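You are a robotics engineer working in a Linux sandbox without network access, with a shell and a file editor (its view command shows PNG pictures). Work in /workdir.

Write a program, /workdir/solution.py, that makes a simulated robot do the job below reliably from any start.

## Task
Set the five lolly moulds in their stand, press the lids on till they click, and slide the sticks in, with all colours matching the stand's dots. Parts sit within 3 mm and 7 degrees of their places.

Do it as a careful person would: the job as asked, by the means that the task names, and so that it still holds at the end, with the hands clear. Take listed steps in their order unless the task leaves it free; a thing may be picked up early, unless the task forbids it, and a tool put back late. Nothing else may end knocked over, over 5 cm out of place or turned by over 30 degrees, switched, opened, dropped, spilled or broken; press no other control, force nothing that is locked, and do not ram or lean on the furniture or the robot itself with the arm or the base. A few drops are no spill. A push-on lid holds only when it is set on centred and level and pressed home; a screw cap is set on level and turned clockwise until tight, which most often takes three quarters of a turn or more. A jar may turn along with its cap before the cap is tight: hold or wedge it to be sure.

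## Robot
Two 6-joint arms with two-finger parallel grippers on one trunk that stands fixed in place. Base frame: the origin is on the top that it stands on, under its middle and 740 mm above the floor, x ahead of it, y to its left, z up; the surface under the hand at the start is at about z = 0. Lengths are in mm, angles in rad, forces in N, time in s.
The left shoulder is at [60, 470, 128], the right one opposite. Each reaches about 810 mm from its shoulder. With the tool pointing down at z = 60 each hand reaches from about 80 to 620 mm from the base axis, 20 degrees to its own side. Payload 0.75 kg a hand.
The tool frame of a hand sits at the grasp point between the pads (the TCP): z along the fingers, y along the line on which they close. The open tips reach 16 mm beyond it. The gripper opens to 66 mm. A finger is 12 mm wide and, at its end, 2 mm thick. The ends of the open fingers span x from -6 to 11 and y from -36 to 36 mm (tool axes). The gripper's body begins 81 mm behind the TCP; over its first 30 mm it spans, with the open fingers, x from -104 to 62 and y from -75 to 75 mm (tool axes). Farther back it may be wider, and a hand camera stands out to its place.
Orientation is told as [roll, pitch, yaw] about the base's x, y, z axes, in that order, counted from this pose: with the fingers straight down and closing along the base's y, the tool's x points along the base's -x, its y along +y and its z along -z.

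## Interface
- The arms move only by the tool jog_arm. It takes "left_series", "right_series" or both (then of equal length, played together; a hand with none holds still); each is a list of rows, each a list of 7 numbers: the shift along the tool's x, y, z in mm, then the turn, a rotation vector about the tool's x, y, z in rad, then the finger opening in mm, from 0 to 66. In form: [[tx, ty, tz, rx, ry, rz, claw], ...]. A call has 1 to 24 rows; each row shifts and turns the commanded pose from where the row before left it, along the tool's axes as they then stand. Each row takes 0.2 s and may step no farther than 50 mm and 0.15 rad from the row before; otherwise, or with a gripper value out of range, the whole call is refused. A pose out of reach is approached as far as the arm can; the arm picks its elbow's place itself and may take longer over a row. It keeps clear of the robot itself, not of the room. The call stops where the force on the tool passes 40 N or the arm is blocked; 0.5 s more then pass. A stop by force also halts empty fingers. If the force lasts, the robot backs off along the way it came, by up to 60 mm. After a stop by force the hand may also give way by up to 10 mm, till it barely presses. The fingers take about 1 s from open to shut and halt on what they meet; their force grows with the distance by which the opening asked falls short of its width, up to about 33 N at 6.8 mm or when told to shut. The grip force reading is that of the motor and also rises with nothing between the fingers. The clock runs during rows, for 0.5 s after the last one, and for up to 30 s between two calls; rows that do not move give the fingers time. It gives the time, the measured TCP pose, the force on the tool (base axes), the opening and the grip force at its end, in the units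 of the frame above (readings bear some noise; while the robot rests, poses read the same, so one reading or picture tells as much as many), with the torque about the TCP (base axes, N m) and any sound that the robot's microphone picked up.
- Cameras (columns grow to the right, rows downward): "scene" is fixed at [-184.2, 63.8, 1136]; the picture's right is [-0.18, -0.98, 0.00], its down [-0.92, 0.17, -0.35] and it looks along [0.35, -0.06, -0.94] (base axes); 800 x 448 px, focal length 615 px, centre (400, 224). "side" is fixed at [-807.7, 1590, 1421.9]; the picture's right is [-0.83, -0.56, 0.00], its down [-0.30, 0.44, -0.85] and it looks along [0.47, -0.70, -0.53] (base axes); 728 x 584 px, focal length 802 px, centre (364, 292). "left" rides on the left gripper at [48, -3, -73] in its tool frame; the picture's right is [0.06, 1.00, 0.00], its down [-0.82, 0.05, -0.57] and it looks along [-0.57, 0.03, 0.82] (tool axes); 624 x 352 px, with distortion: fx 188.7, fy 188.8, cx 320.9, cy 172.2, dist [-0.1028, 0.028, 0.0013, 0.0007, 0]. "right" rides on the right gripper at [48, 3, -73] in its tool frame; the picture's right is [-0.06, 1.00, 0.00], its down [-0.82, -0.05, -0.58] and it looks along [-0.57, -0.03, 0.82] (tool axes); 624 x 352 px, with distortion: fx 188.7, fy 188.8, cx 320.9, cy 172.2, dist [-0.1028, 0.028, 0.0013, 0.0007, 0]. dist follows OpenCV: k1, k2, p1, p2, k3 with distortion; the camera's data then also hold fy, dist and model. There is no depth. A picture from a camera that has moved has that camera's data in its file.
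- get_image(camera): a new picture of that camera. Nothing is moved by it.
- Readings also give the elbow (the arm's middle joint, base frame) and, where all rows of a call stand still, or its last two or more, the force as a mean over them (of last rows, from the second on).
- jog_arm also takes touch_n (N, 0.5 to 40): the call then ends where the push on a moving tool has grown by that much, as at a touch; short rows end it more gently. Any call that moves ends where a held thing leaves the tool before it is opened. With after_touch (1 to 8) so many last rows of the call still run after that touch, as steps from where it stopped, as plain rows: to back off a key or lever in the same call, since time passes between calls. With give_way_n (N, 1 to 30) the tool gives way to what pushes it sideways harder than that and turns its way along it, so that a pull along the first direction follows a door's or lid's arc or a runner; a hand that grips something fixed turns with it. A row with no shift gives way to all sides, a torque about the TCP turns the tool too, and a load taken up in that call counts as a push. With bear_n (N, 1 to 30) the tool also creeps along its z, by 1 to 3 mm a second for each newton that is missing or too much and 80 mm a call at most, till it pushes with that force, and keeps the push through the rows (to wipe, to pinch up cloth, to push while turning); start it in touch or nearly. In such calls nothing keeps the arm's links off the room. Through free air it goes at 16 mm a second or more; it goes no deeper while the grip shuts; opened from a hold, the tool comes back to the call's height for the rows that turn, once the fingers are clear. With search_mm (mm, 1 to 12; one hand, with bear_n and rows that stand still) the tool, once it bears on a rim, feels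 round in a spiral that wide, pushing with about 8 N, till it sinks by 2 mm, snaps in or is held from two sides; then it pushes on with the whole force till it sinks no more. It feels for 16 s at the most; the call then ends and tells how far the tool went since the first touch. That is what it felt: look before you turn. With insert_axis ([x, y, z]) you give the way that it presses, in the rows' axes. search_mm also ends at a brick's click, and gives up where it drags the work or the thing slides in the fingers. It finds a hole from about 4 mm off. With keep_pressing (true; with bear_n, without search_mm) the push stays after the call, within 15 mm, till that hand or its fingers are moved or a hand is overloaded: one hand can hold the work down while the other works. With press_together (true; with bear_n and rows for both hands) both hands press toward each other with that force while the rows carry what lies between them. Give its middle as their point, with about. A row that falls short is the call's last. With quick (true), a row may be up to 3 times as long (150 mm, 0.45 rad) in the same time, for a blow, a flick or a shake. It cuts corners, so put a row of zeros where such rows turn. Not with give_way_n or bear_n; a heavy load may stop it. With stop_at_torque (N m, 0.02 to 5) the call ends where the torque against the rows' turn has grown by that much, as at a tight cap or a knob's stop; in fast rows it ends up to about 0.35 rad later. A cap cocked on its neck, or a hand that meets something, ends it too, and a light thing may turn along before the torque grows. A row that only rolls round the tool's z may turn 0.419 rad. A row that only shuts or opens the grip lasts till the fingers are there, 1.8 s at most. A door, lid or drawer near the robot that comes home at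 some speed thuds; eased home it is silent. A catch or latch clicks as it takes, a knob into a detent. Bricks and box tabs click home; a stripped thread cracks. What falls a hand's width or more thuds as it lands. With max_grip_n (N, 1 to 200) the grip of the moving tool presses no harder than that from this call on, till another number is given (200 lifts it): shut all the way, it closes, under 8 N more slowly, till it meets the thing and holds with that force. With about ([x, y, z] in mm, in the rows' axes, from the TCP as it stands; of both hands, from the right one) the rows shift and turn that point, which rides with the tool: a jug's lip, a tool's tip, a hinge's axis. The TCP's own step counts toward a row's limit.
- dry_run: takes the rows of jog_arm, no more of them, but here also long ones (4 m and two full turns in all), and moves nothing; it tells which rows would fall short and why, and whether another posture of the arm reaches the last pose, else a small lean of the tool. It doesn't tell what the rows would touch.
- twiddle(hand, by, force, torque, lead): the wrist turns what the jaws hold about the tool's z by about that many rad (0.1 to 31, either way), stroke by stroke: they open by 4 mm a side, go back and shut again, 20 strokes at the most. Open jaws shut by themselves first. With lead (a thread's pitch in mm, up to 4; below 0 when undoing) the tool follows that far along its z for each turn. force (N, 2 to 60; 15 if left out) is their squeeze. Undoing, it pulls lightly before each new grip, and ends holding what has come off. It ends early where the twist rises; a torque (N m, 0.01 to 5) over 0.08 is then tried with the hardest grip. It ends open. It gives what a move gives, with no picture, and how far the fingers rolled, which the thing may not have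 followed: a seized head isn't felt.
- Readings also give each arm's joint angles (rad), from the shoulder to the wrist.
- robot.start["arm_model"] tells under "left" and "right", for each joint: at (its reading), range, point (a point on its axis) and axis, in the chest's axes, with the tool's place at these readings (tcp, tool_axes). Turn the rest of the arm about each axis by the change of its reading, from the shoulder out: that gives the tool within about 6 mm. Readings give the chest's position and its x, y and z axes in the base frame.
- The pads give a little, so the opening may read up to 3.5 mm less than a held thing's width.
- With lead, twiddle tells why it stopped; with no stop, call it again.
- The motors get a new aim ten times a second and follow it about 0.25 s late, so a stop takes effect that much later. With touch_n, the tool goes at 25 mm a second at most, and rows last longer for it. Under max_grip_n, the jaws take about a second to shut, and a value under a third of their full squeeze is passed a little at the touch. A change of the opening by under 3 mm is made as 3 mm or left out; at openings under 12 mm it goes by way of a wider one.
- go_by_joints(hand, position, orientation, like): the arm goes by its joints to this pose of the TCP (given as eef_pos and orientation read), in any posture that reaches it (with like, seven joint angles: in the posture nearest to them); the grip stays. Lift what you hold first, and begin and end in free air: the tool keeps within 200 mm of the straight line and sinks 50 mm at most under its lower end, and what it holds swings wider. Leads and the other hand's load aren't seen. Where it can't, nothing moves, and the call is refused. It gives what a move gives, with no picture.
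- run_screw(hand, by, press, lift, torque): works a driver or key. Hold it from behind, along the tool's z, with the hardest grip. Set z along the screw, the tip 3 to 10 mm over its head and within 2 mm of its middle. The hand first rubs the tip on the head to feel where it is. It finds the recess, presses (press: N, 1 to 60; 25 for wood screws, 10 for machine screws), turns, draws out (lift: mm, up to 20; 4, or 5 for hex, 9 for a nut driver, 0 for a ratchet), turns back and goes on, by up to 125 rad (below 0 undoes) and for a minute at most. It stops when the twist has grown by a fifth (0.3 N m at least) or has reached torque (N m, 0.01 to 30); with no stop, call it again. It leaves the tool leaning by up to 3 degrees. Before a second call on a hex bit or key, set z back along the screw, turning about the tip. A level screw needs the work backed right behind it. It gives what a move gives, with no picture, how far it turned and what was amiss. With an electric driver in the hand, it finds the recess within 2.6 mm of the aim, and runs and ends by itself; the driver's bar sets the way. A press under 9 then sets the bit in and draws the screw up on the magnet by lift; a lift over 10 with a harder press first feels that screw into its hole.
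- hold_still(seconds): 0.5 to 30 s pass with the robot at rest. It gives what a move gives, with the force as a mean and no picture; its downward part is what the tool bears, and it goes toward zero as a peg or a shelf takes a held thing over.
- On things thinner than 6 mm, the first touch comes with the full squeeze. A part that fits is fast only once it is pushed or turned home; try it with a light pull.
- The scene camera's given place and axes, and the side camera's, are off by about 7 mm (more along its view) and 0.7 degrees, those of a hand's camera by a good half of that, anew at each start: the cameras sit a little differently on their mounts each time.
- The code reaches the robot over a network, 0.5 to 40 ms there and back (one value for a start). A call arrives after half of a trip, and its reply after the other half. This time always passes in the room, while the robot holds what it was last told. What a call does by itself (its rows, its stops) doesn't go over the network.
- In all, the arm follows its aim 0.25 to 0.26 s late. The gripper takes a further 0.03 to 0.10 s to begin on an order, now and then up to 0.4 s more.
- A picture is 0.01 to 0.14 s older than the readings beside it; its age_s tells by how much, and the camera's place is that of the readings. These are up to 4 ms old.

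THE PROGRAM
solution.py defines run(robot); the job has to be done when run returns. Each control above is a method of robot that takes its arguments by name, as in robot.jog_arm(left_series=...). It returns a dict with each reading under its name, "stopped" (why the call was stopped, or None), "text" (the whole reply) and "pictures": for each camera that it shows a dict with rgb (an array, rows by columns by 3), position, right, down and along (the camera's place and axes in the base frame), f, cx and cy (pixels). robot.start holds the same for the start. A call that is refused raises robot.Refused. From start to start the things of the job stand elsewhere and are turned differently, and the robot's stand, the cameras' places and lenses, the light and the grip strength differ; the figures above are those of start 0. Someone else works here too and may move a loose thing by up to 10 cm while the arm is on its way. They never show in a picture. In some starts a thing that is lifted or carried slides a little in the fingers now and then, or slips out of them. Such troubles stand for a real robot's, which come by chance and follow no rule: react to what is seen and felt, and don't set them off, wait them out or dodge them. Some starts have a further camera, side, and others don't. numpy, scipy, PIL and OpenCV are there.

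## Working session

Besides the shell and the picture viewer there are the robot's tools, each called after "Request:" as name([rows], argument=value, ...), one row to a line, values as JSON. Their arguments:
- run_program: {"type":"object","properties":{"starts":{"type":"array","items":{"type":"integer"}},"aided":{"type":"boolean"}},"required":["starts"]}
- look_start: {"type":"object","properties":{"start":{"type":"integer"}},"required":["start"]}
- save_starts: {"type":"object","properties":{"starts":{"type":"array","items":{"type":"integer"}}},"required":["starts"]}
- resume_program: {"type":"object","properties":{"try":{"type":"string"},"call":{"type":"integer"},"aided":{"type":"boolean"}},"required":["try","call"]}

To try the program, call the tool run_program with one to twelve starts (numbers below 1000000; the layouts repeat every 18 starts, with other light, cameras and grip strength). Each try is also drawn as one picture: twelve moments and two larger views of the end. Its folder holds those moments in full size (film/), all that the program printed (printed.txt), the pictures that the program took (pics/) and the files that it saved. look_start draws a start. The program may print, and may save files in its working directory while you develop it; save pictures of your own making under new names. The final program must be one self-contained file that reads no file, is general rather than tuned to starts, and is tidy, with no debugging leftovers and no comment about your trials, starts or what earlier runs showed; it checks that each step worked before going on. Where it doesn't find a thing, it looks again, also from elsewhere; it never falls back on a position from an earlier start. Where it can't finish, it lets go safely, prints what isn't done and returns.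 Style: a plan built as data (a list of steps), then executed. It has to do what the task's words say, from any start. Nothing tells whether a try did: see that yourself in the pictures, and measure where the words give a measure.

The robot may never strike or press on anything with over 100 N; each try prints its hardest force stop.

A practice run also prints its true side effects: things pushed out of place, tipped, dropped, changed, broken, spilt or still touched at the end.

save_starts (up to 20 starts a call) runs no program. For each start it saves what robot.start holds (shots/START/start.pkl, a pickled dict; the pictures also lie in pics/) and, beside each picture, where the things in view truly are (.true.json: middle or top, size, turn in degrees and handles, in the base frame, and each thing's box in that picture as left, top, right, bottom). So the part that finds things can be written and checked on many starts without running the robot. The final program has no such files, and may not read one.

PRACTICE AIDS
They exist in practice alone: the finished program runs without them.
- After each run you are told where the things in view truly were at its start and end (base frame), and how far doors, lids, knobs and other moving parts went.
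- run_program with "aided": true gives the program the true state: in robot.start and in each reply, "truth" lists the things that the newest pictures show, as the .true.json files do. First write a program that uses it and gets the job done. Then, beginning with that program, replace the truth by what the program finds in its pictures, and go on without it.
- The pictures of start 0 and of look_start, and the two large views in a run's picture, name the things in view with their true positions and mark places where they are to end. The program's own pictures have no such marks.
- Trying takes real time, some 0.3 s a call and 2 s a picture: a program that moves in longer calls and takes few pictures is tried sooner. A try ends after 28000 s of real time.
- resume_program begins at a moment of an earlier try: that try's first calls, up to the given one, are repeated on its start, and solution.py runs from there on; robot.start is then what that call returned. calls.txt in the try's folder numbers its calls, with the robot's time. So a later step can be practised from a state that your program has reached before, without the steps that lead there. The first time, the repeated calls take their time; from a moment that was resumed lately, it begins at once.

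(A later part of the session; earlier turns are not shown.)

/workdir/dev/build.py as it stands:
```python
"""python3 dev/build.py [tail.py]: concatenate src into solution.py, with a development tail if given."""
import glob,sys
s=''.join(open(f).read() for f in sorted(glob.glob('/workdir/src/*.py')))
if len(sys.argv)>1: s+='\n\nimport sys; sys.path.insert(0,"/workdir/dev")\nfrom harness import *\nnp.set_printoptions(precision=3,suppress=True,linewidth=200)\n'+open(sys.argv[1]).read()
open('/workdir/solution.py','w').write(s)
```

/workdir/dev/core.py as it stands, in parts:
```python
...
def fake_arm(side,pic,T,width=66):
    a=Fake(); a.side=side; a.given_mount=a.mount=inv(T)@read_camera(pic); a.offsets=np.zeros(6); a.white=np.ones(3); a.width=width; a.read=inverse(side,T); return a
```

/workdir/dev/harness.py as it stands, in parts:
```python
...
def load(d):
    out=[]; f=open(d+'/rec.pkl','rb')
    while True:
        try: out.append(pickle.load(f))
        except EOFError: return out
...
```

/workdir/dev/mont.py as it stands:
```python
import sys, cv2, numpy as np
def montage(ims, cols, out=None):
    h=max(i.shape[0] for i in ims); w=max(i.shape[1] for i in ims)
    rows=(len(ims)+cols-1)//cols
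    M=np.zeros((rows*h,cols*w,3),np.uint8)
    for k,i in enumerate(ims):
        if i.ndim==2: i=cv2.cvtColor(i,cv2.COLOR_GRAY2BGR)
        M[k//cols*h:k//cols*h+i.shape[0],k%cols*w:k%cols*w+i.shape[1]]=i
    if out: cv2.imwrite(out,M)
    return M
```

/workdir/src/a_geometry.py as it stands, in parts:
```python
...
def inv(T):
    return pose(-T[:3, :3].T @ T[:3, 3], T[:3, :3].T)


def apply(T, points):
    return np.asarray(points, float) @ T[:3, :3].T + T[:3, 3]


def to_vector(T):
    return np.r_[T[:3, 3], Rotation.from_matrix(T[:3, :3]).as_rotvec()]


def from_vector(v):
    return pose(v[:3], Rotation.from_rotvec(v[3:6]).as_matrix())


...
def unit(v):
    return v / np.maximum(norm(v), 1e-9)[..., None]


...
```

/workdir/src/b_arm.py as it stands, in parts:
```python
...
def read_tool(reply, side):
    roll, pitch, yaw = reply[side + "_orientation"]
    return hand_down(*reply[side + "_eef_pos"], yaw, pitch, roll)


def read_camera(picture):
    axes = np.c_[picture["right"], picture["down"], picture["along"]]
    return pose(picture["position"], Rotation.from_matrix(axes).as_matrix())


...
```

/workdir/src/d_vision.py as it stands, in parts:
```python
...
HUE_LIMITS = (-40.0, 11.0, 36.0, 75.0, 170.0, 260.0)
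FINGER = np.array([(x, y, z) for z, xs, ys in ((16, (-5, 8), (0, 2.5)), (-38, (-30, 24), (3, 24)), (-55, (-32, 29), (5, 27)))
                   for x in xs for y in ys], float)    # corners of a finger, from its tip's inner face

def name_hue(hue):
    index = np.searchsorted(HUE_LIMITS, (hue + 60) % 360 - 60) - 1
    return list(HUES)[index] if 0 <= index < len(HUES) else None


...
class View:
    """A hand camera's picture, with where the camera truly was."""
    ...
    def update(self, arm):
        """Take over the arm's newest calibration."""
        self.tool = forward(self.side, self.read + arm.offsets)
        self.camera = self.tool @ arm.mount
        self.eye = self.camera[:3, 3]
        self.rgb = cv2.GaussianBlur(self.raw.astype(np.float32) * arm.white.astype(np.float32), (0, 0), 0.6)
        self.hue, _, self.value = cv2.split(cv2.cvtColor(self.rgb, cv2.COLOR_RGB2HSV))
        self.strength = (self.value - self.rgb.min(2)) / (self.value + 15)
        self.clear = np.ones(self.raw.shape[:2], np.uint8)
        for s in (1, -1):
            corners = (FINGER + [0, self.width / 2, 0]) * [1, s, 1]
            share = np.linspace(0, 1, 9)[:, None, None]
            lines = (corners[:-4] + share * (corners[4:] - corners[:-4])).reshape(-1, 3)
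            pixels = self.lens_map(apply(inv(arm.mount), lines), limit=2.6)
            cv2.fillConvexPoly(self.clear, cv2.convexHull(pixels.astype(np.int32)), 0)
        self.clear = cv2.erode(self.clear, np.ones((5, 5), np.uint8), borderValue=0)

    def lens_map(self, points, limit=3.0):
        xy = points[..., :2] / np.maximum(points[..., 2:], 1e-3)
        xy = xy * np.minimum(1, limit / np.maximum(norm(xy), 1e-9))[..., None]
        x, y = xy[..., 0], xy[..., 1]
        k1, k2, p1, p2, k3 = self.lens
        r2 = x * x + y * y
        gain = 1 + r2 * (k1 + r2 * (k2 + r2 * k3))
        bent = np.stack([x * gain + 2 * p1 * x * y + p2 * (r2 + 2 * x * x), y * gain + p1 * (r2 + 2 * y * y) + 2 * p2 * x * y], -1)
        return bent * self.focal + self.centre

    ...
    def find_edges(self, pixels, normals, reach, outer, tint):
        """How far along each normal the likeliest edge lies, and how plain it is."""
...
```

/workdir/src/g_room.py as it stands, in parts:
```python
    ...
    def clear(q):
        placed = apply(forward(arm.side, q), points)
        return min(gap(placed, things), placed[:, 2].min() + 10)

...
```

View /workdir/v/a.png

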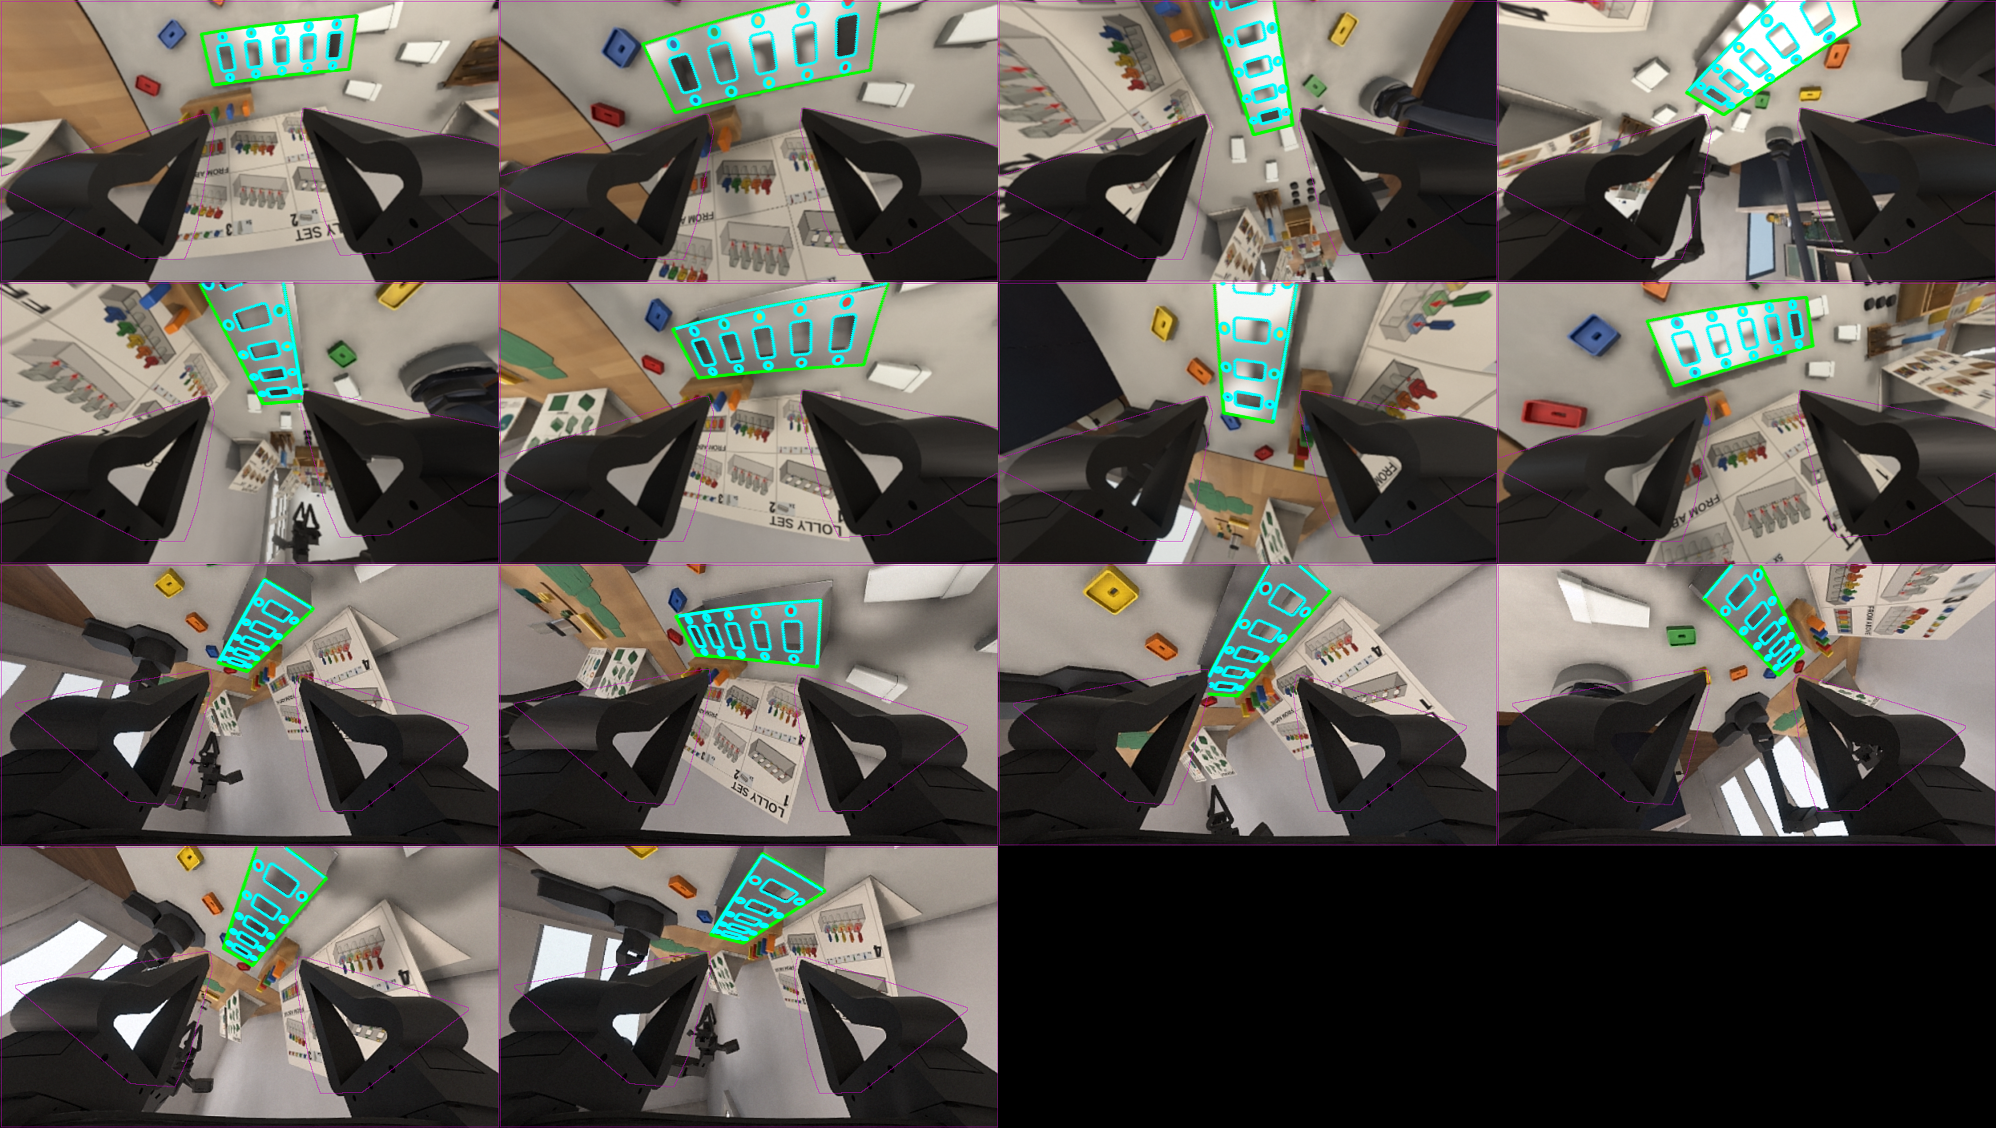

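```bash
cd /workdir && cat > dev/t2.py <<'E'
exec(open('/workdir/dev/core.py').read())
ims=[]
for k in (0,2,3,5,8,15):
    s=pickle.load(open(f'shots/{k}/start.pkl','rb'))
    for side in('right','left'):
        p=s['pictures'][side]; print(k,side,to_vector(inv(read_tool(s,side))@read_camera(p)))
        im=cv2.resize(p['rgb'][115:215,215:425,::-1],None,fx=3,fy=3,interpolation=cv2.INTER_CUBIC)
        ims.append((255*(im/255.)**.6).astype(np.uint8))
montage(ims,3,'v/a.png')
E
python3 dev/t2.py
```

```text
0 right [ 47.842   2.04  -73.306  -0.469  -0.496   1.574]
0 left [ 47.72   -3.6   -74.307  -0.489  -0.461   1.459]
2 right [ 48.399   2.498 -72.914  -0.469  -0.5     1.572]
2 left [ 46.553  -3.324 -71.278  -0.491  -0.465   1.459]
3 right [ 48.667   2.903 -72.943  -0.469  -0.497   1.576]
3 left [ 48.76   -2.946 -74.098  -0.49   -0.462   1.46 ]
5 right [ 48.172   3.89  -72.868  -0.469  -0.499   1.572]
5 left [ 48.06   -2.148 -73.803  -0.49   -0.462   1.459]
8 right [ 47.714   3.866 -72.781  -0.469  -0.499   1.575]
8 left [ 48.375  -1.904 -74.405  -0.491  -0.462   1.459]
15 right [ 47.023   3.336 -72.766  -0.468  -0.498   1.576]
15 left [ 47.622  -2.113 -74.013  -0.49   -0.462   1.461]
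```

View /workdir/v/a.png

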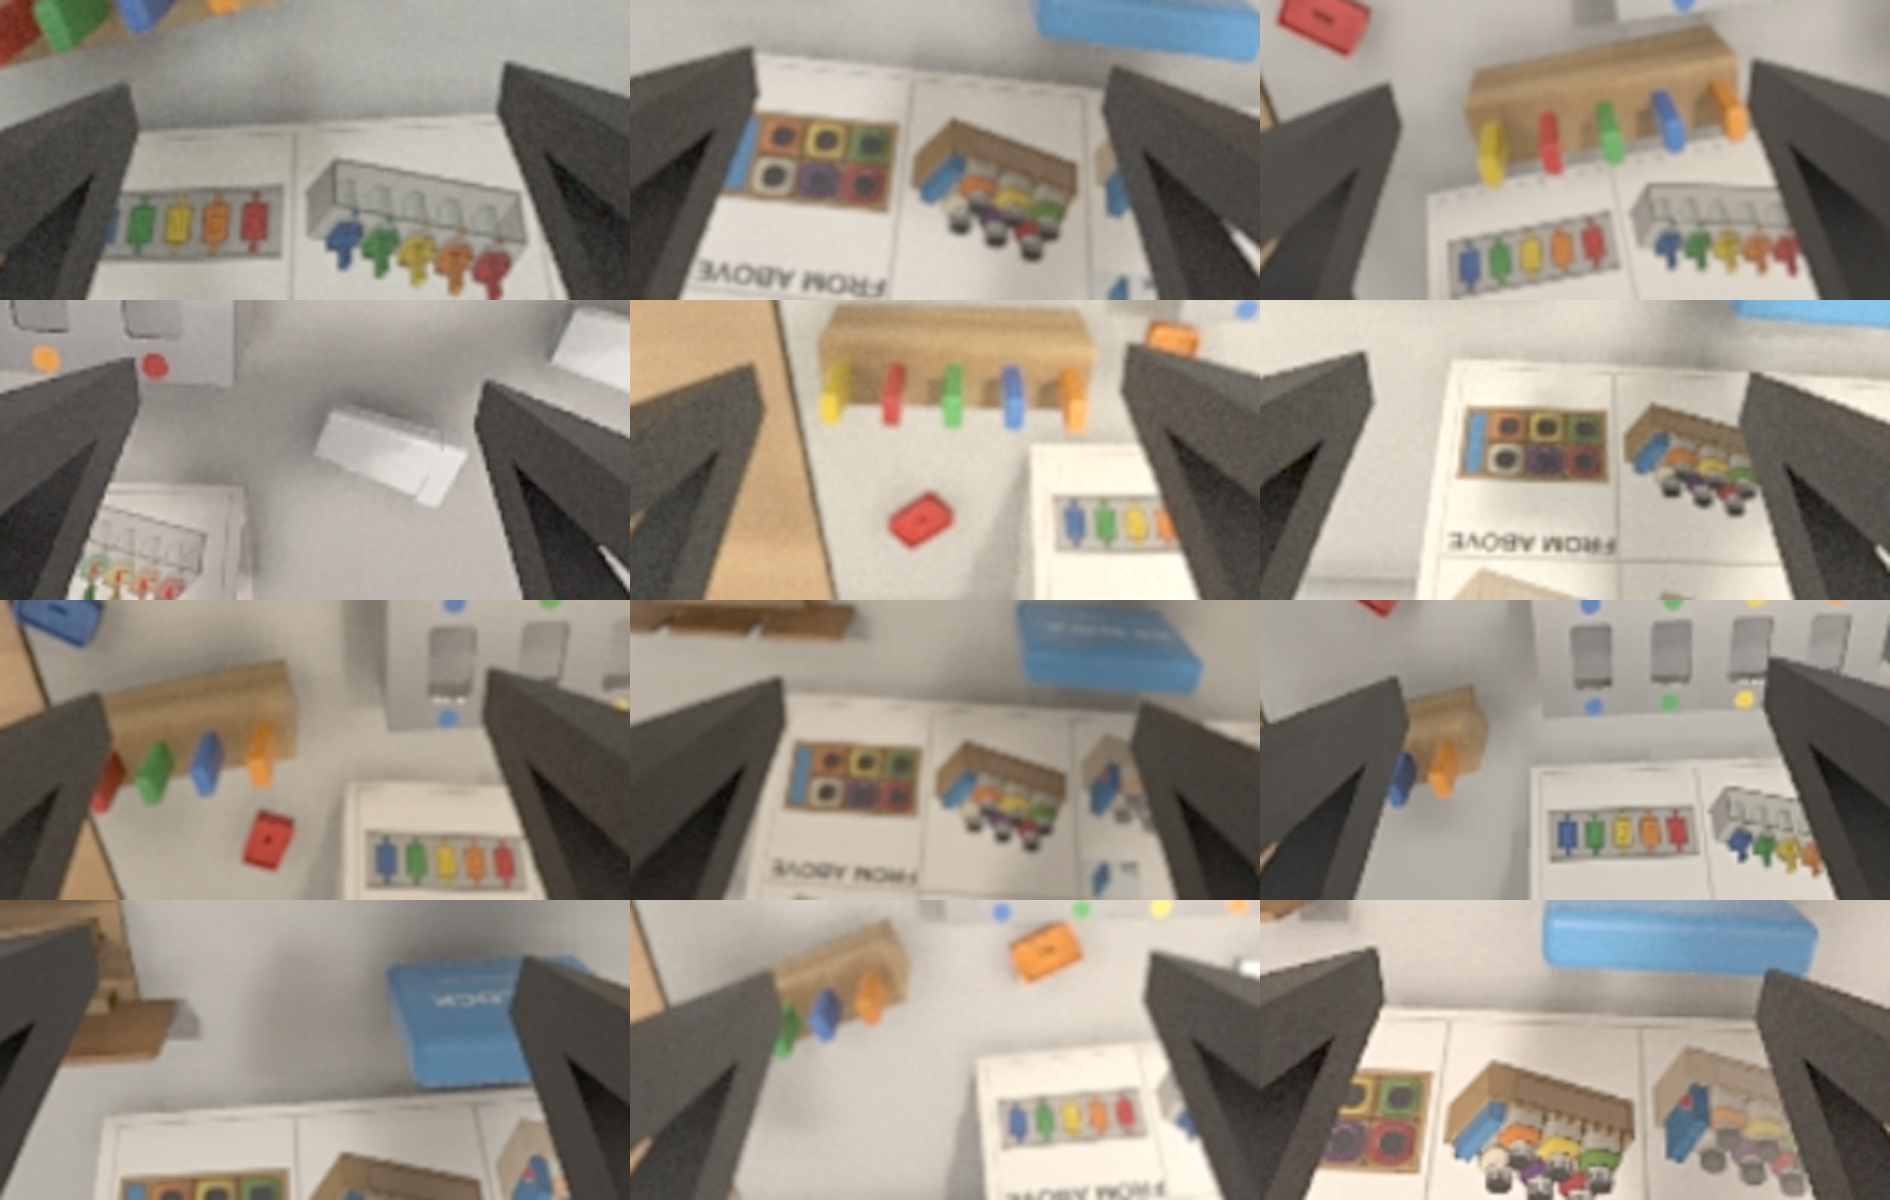

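```bash
cd /workdir && cat > dev/t3.py <<'E'
exec(open('/workdir/dev/core.py').read())
V=[]
NOM={'right':from_vector(np.array([48,3,-73,-.469,-.4985,1.574])),'left':from_vector(np.array([48,-3,-73,-.490,-.462,1.4595]))}
for k in range(18):
    s=pickle.load(open(f'shots/{k}/start.pkl','rb'))
    for side in('right','left'):
        p=s['pictures'][side]; a=fake_arm(side,p,read_tool(s,side)); a.read=np.array([0,0,1.6,0,1.5,0]); a.mount=NOM[side]; v=View(p,a); v.clear[:]=1; V.append(v)
def poly(x):
    P=np.array([(20,x[3],-25),(x[0],x[2],16),(x[1],x[2],16),(-22,x[4],-25)],float)+[0,33,0]
    pts=[];tan=[]
    for (a,b),n in zip(zip(P,P[1:]),(14,6,14)):
        t=np.linspace(.15,.85,n)[:,None] if n==6 else np.linspace(.06,.94,n)[:,None]; pts.append(a+t*(b-a)); tan.append(np.tile(unit(b-a),(n,1)))
    pts=np.concatenate(pts);tan=np.concatenate(tan)
    return np.r_[pts,pts*[1,-1,1]],np.r_[tan,-tan*[1,-1,1]]
def proj(v,m,P): return v.lens_map(apply(inv(NOM[v.side]@from_vector(m)),P))
sc=np.array([1.5,1.5,3,.005,.005,.005])
x=np.array([7,-5,0,16,4.]); M=np.zeros((36,6))
for reach in (9,7,5,3,2,1.5,1.5):
    P,Tn=poly(x); obs=[]
    for v,m in zip(V,M):
        u=proj(v,m,P); n=unit((proj(v,m,P+.1*Tn)-u)[:,::-1]*[1,-1]); n*=np.sign(-n[5,1])
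        dark=np.clip((130-v.value)/80,0,1).astype(np.float32)
        g,pl=v.find_edges(u,n,reach,np.ones(len(u),bool),dark); obs.append((u+g[:,None]*n,n,pl))
    def res(z):
        P,_=poly(z[:5]); m=z[5:].reshape(36,6)
        return np.r_[np.concatenate([((proj(v,mm*sc,P)-o[0])*o[1]).sum(1)*o[2] for v,mm,o in zip(V,m,obs)]),.3*m.ravel()]
    from scipy.sparse import lil_matrix
    S=lil_matrix((36*68+216,221)); S[:36*68,:5]=1
    for i in range(36): S[68*i:68*i+68,5+6*i:11+6*i]=1; S[36*68+6*i:36*68+6*i+6,5+6*i:11+6*i]=1
    r=least_squares(res,np.r_[x,(M/sc).ravel()],loss='soft_l1',f_scale=reach/4,jac_sparsity=S,max_nfev=25); x=r.x[:5]; M=r.x[5:].reshape(36,6)*sc
    print(reach,x,np.median(abs(r.fun[:36*68])))
print(M[::2].mean(0),M[1::2].mean(0),M.std(0)); print(M[4:6])
print(r.fun[:36*68].reshape(36,68).mean(0))
ims=[]
for v,m in list(zip(V,M))[2:6]:
    im=cv2.resize((255*(v.raw[:,:,::-1]/255.)**.6).astype(np.uint8),None,fx=1.5,fy=1.5)
    for u in proj(v,m,poly(x)[0]): cv2.circle(im,tuple(((u+.5)*1.5-.5).round().astype(int).tolist()),1,(0,255,0),-1)
    ims.append(im)
montage(ims,2,'v/a.png')
E
python3 dev/t3.py
```

```text
9 [11.08   0.873 -1.426 14.732  6.463] 0.26014891310449106
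7 [12.595  2.399 -1.241 19.341  7.796] 0.16563743970118752
5 [12.261  2.001 -0.727 18.793  8.095] 0.14892946025593093
3 [12.314  2.091 -0.723 19.008  8.126] 0.12420799141870245
2 [12.407  2.199 -0.694 19.368  8.199] 0.11014983578889775
1.5 [12.663  2.435 -0.642 20.252  8.364] 0.10678159850124194
1.5 [12.493  2.239 -0.552 19.768  8.368] 0.11505430699692623
[ 1.335 -2.359 -5.433 -0.004 -0.015  0.003] [-0.794 -1.768 -2.271  0.001  0.016 -0.   ] [3.083 3.814 5.672 0.027 0.019 0.021]
[[  4.16   -3.504  -6.281   0.002  -0.03    0.006]
 [  0.657  -2.639 -10.431  -0.001   0.013  -0.008]]
[-0.033 -0.11  -0.004 -0.038 -0.052  0.007 -0.028 -0.02  -0.075  0.016 -0.037  0.039  0.029  0.133  0.068  0.031  0.054  0.054  0.043  0.035 -0.065 -0.038 -0.027 -0.066 -0.054 -0.001 -0.069 -0.042
  0.015 -0.071 -0.065 -0.025  0.017 -0.024  0.143  0.115  0.045  0.073 -0.006 -0.034 -0.02  -0.085 -0.056 -0.048 -0.054  0.007 -0.111 -0.019 -0.026 -0.052 -0.054 -0.085 -0.069 -0.059  0.026 -0.028
  0.02  -0.063 -0.037 -0.016  0.053 -0.034  0.003 -0.033  0.     0.05   0.069  0.032]
```

View /workdir/v/a.png

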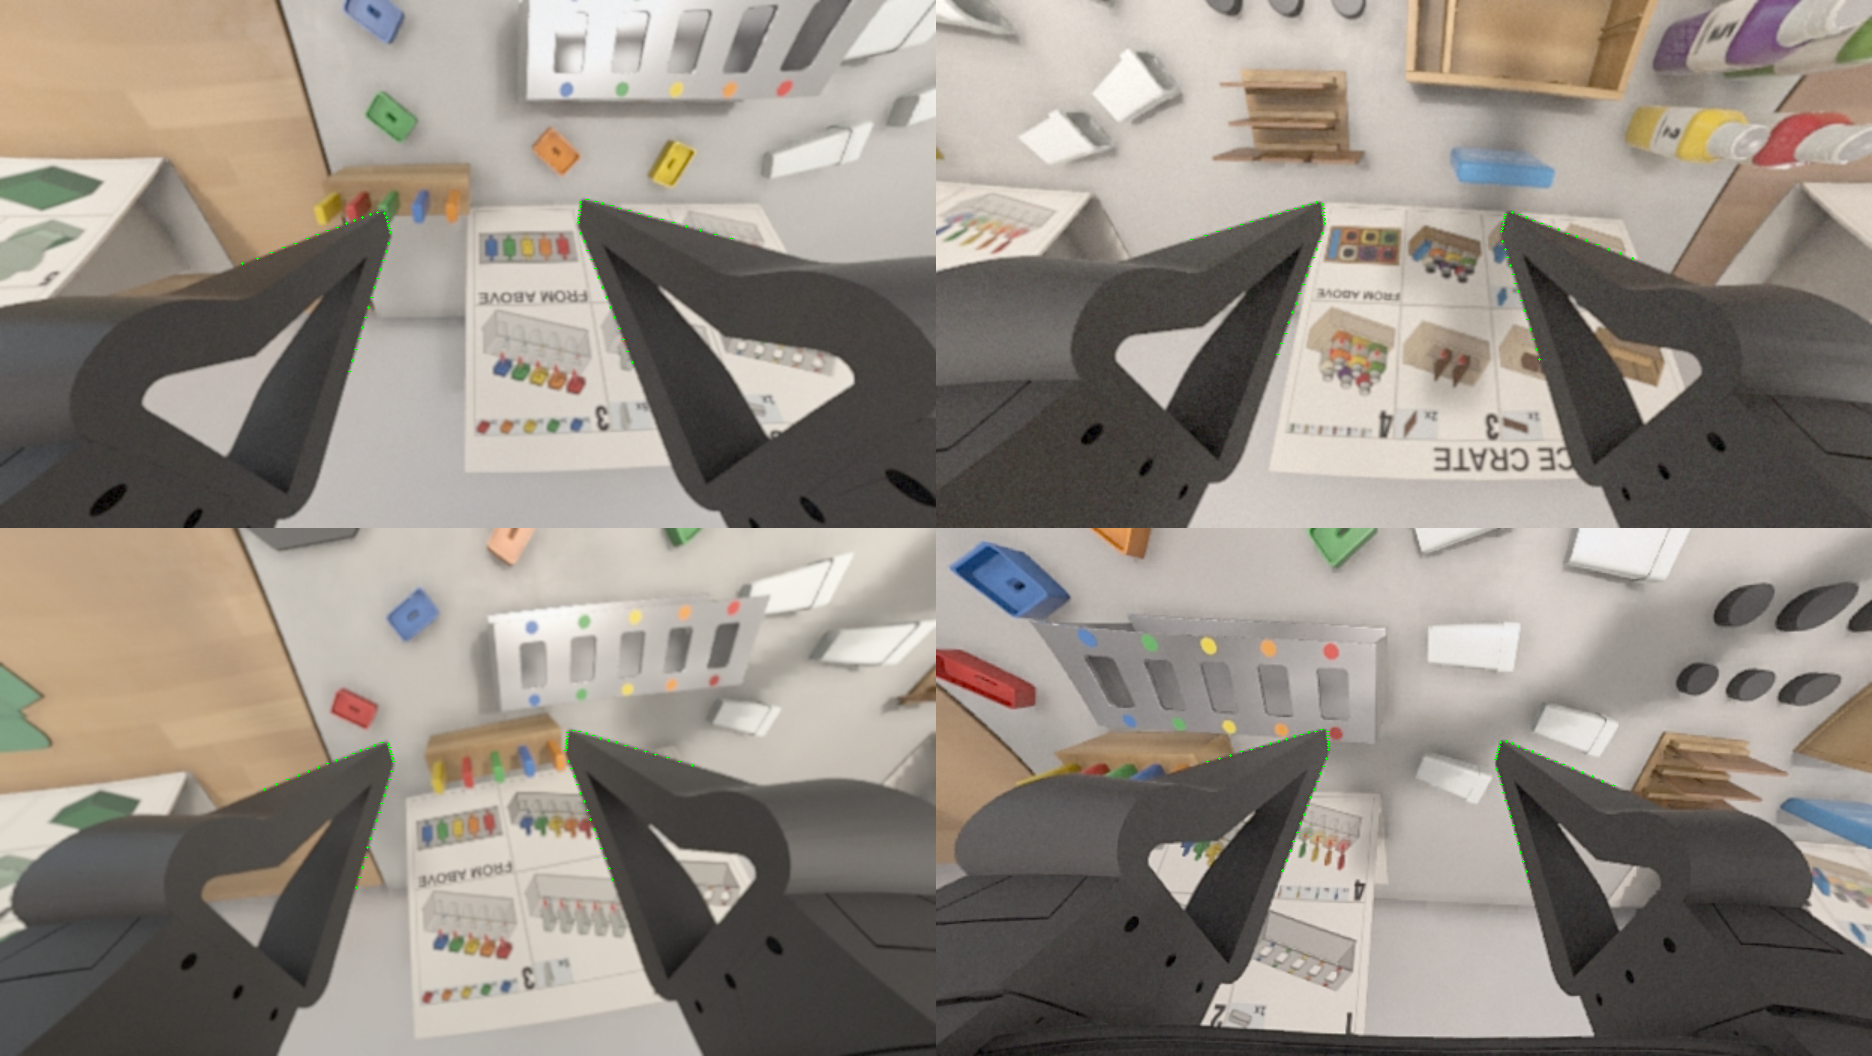

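```bash
cd /workdir && python3 - <<'E'
p='/workdir/src/d_vision.py'; s=open(p).read()
a=s.index('FINGER = '); b=s.index('def name_hue')
s=s[:a]+'''FINGER_OUTLINE = np.array([(0, -0.5, 16), (11.5, -0.5, 16), (20, 18, -25), (25, 30, -33), (27, 140, -33), (-70, 140, -60),
                           (-70, 6, -60), (-34, 10, -44), (-22, 7, -25), (0, -0.5, 16)])   # as the camera sees it, y from the pad


'''+s[b:]
a=s.index('        for s in (1, -1):\n            corners'); b=s.index('    def lens_map')
s=s[:a]+'''        outline = np.linspace(FINGER_OUTLINE[:-1], FINGER_OUTLINE[1:], 8, axis=1).reshape(-1, 3) + [0, self.width / 2, 0]
        for s in (1, -1):
            pixels = self.lens_map(apply(inv(arm.mount), outline * [1, s, 1]))
            cv2.fillPoly(self.clear, [np.round(pixels).astype(np.int32)], 0)
        self.clear[-22:] = 0
        self.clear = cv2.erode(self.clear, np.ones((5, 5), np.uint8), borderValue=0)

'''+s[b:]
s=s.replace("def lens_map(self, points, limit=3.0):","def lens_map(self, points):").replace("limit / np.maximum","2.8 / np.maximum")
open(p,'w').write(s)
E
python3 dev/build.py dev/tail_survey.py && python3 -c "import solution"
```

```text
(no output)
```

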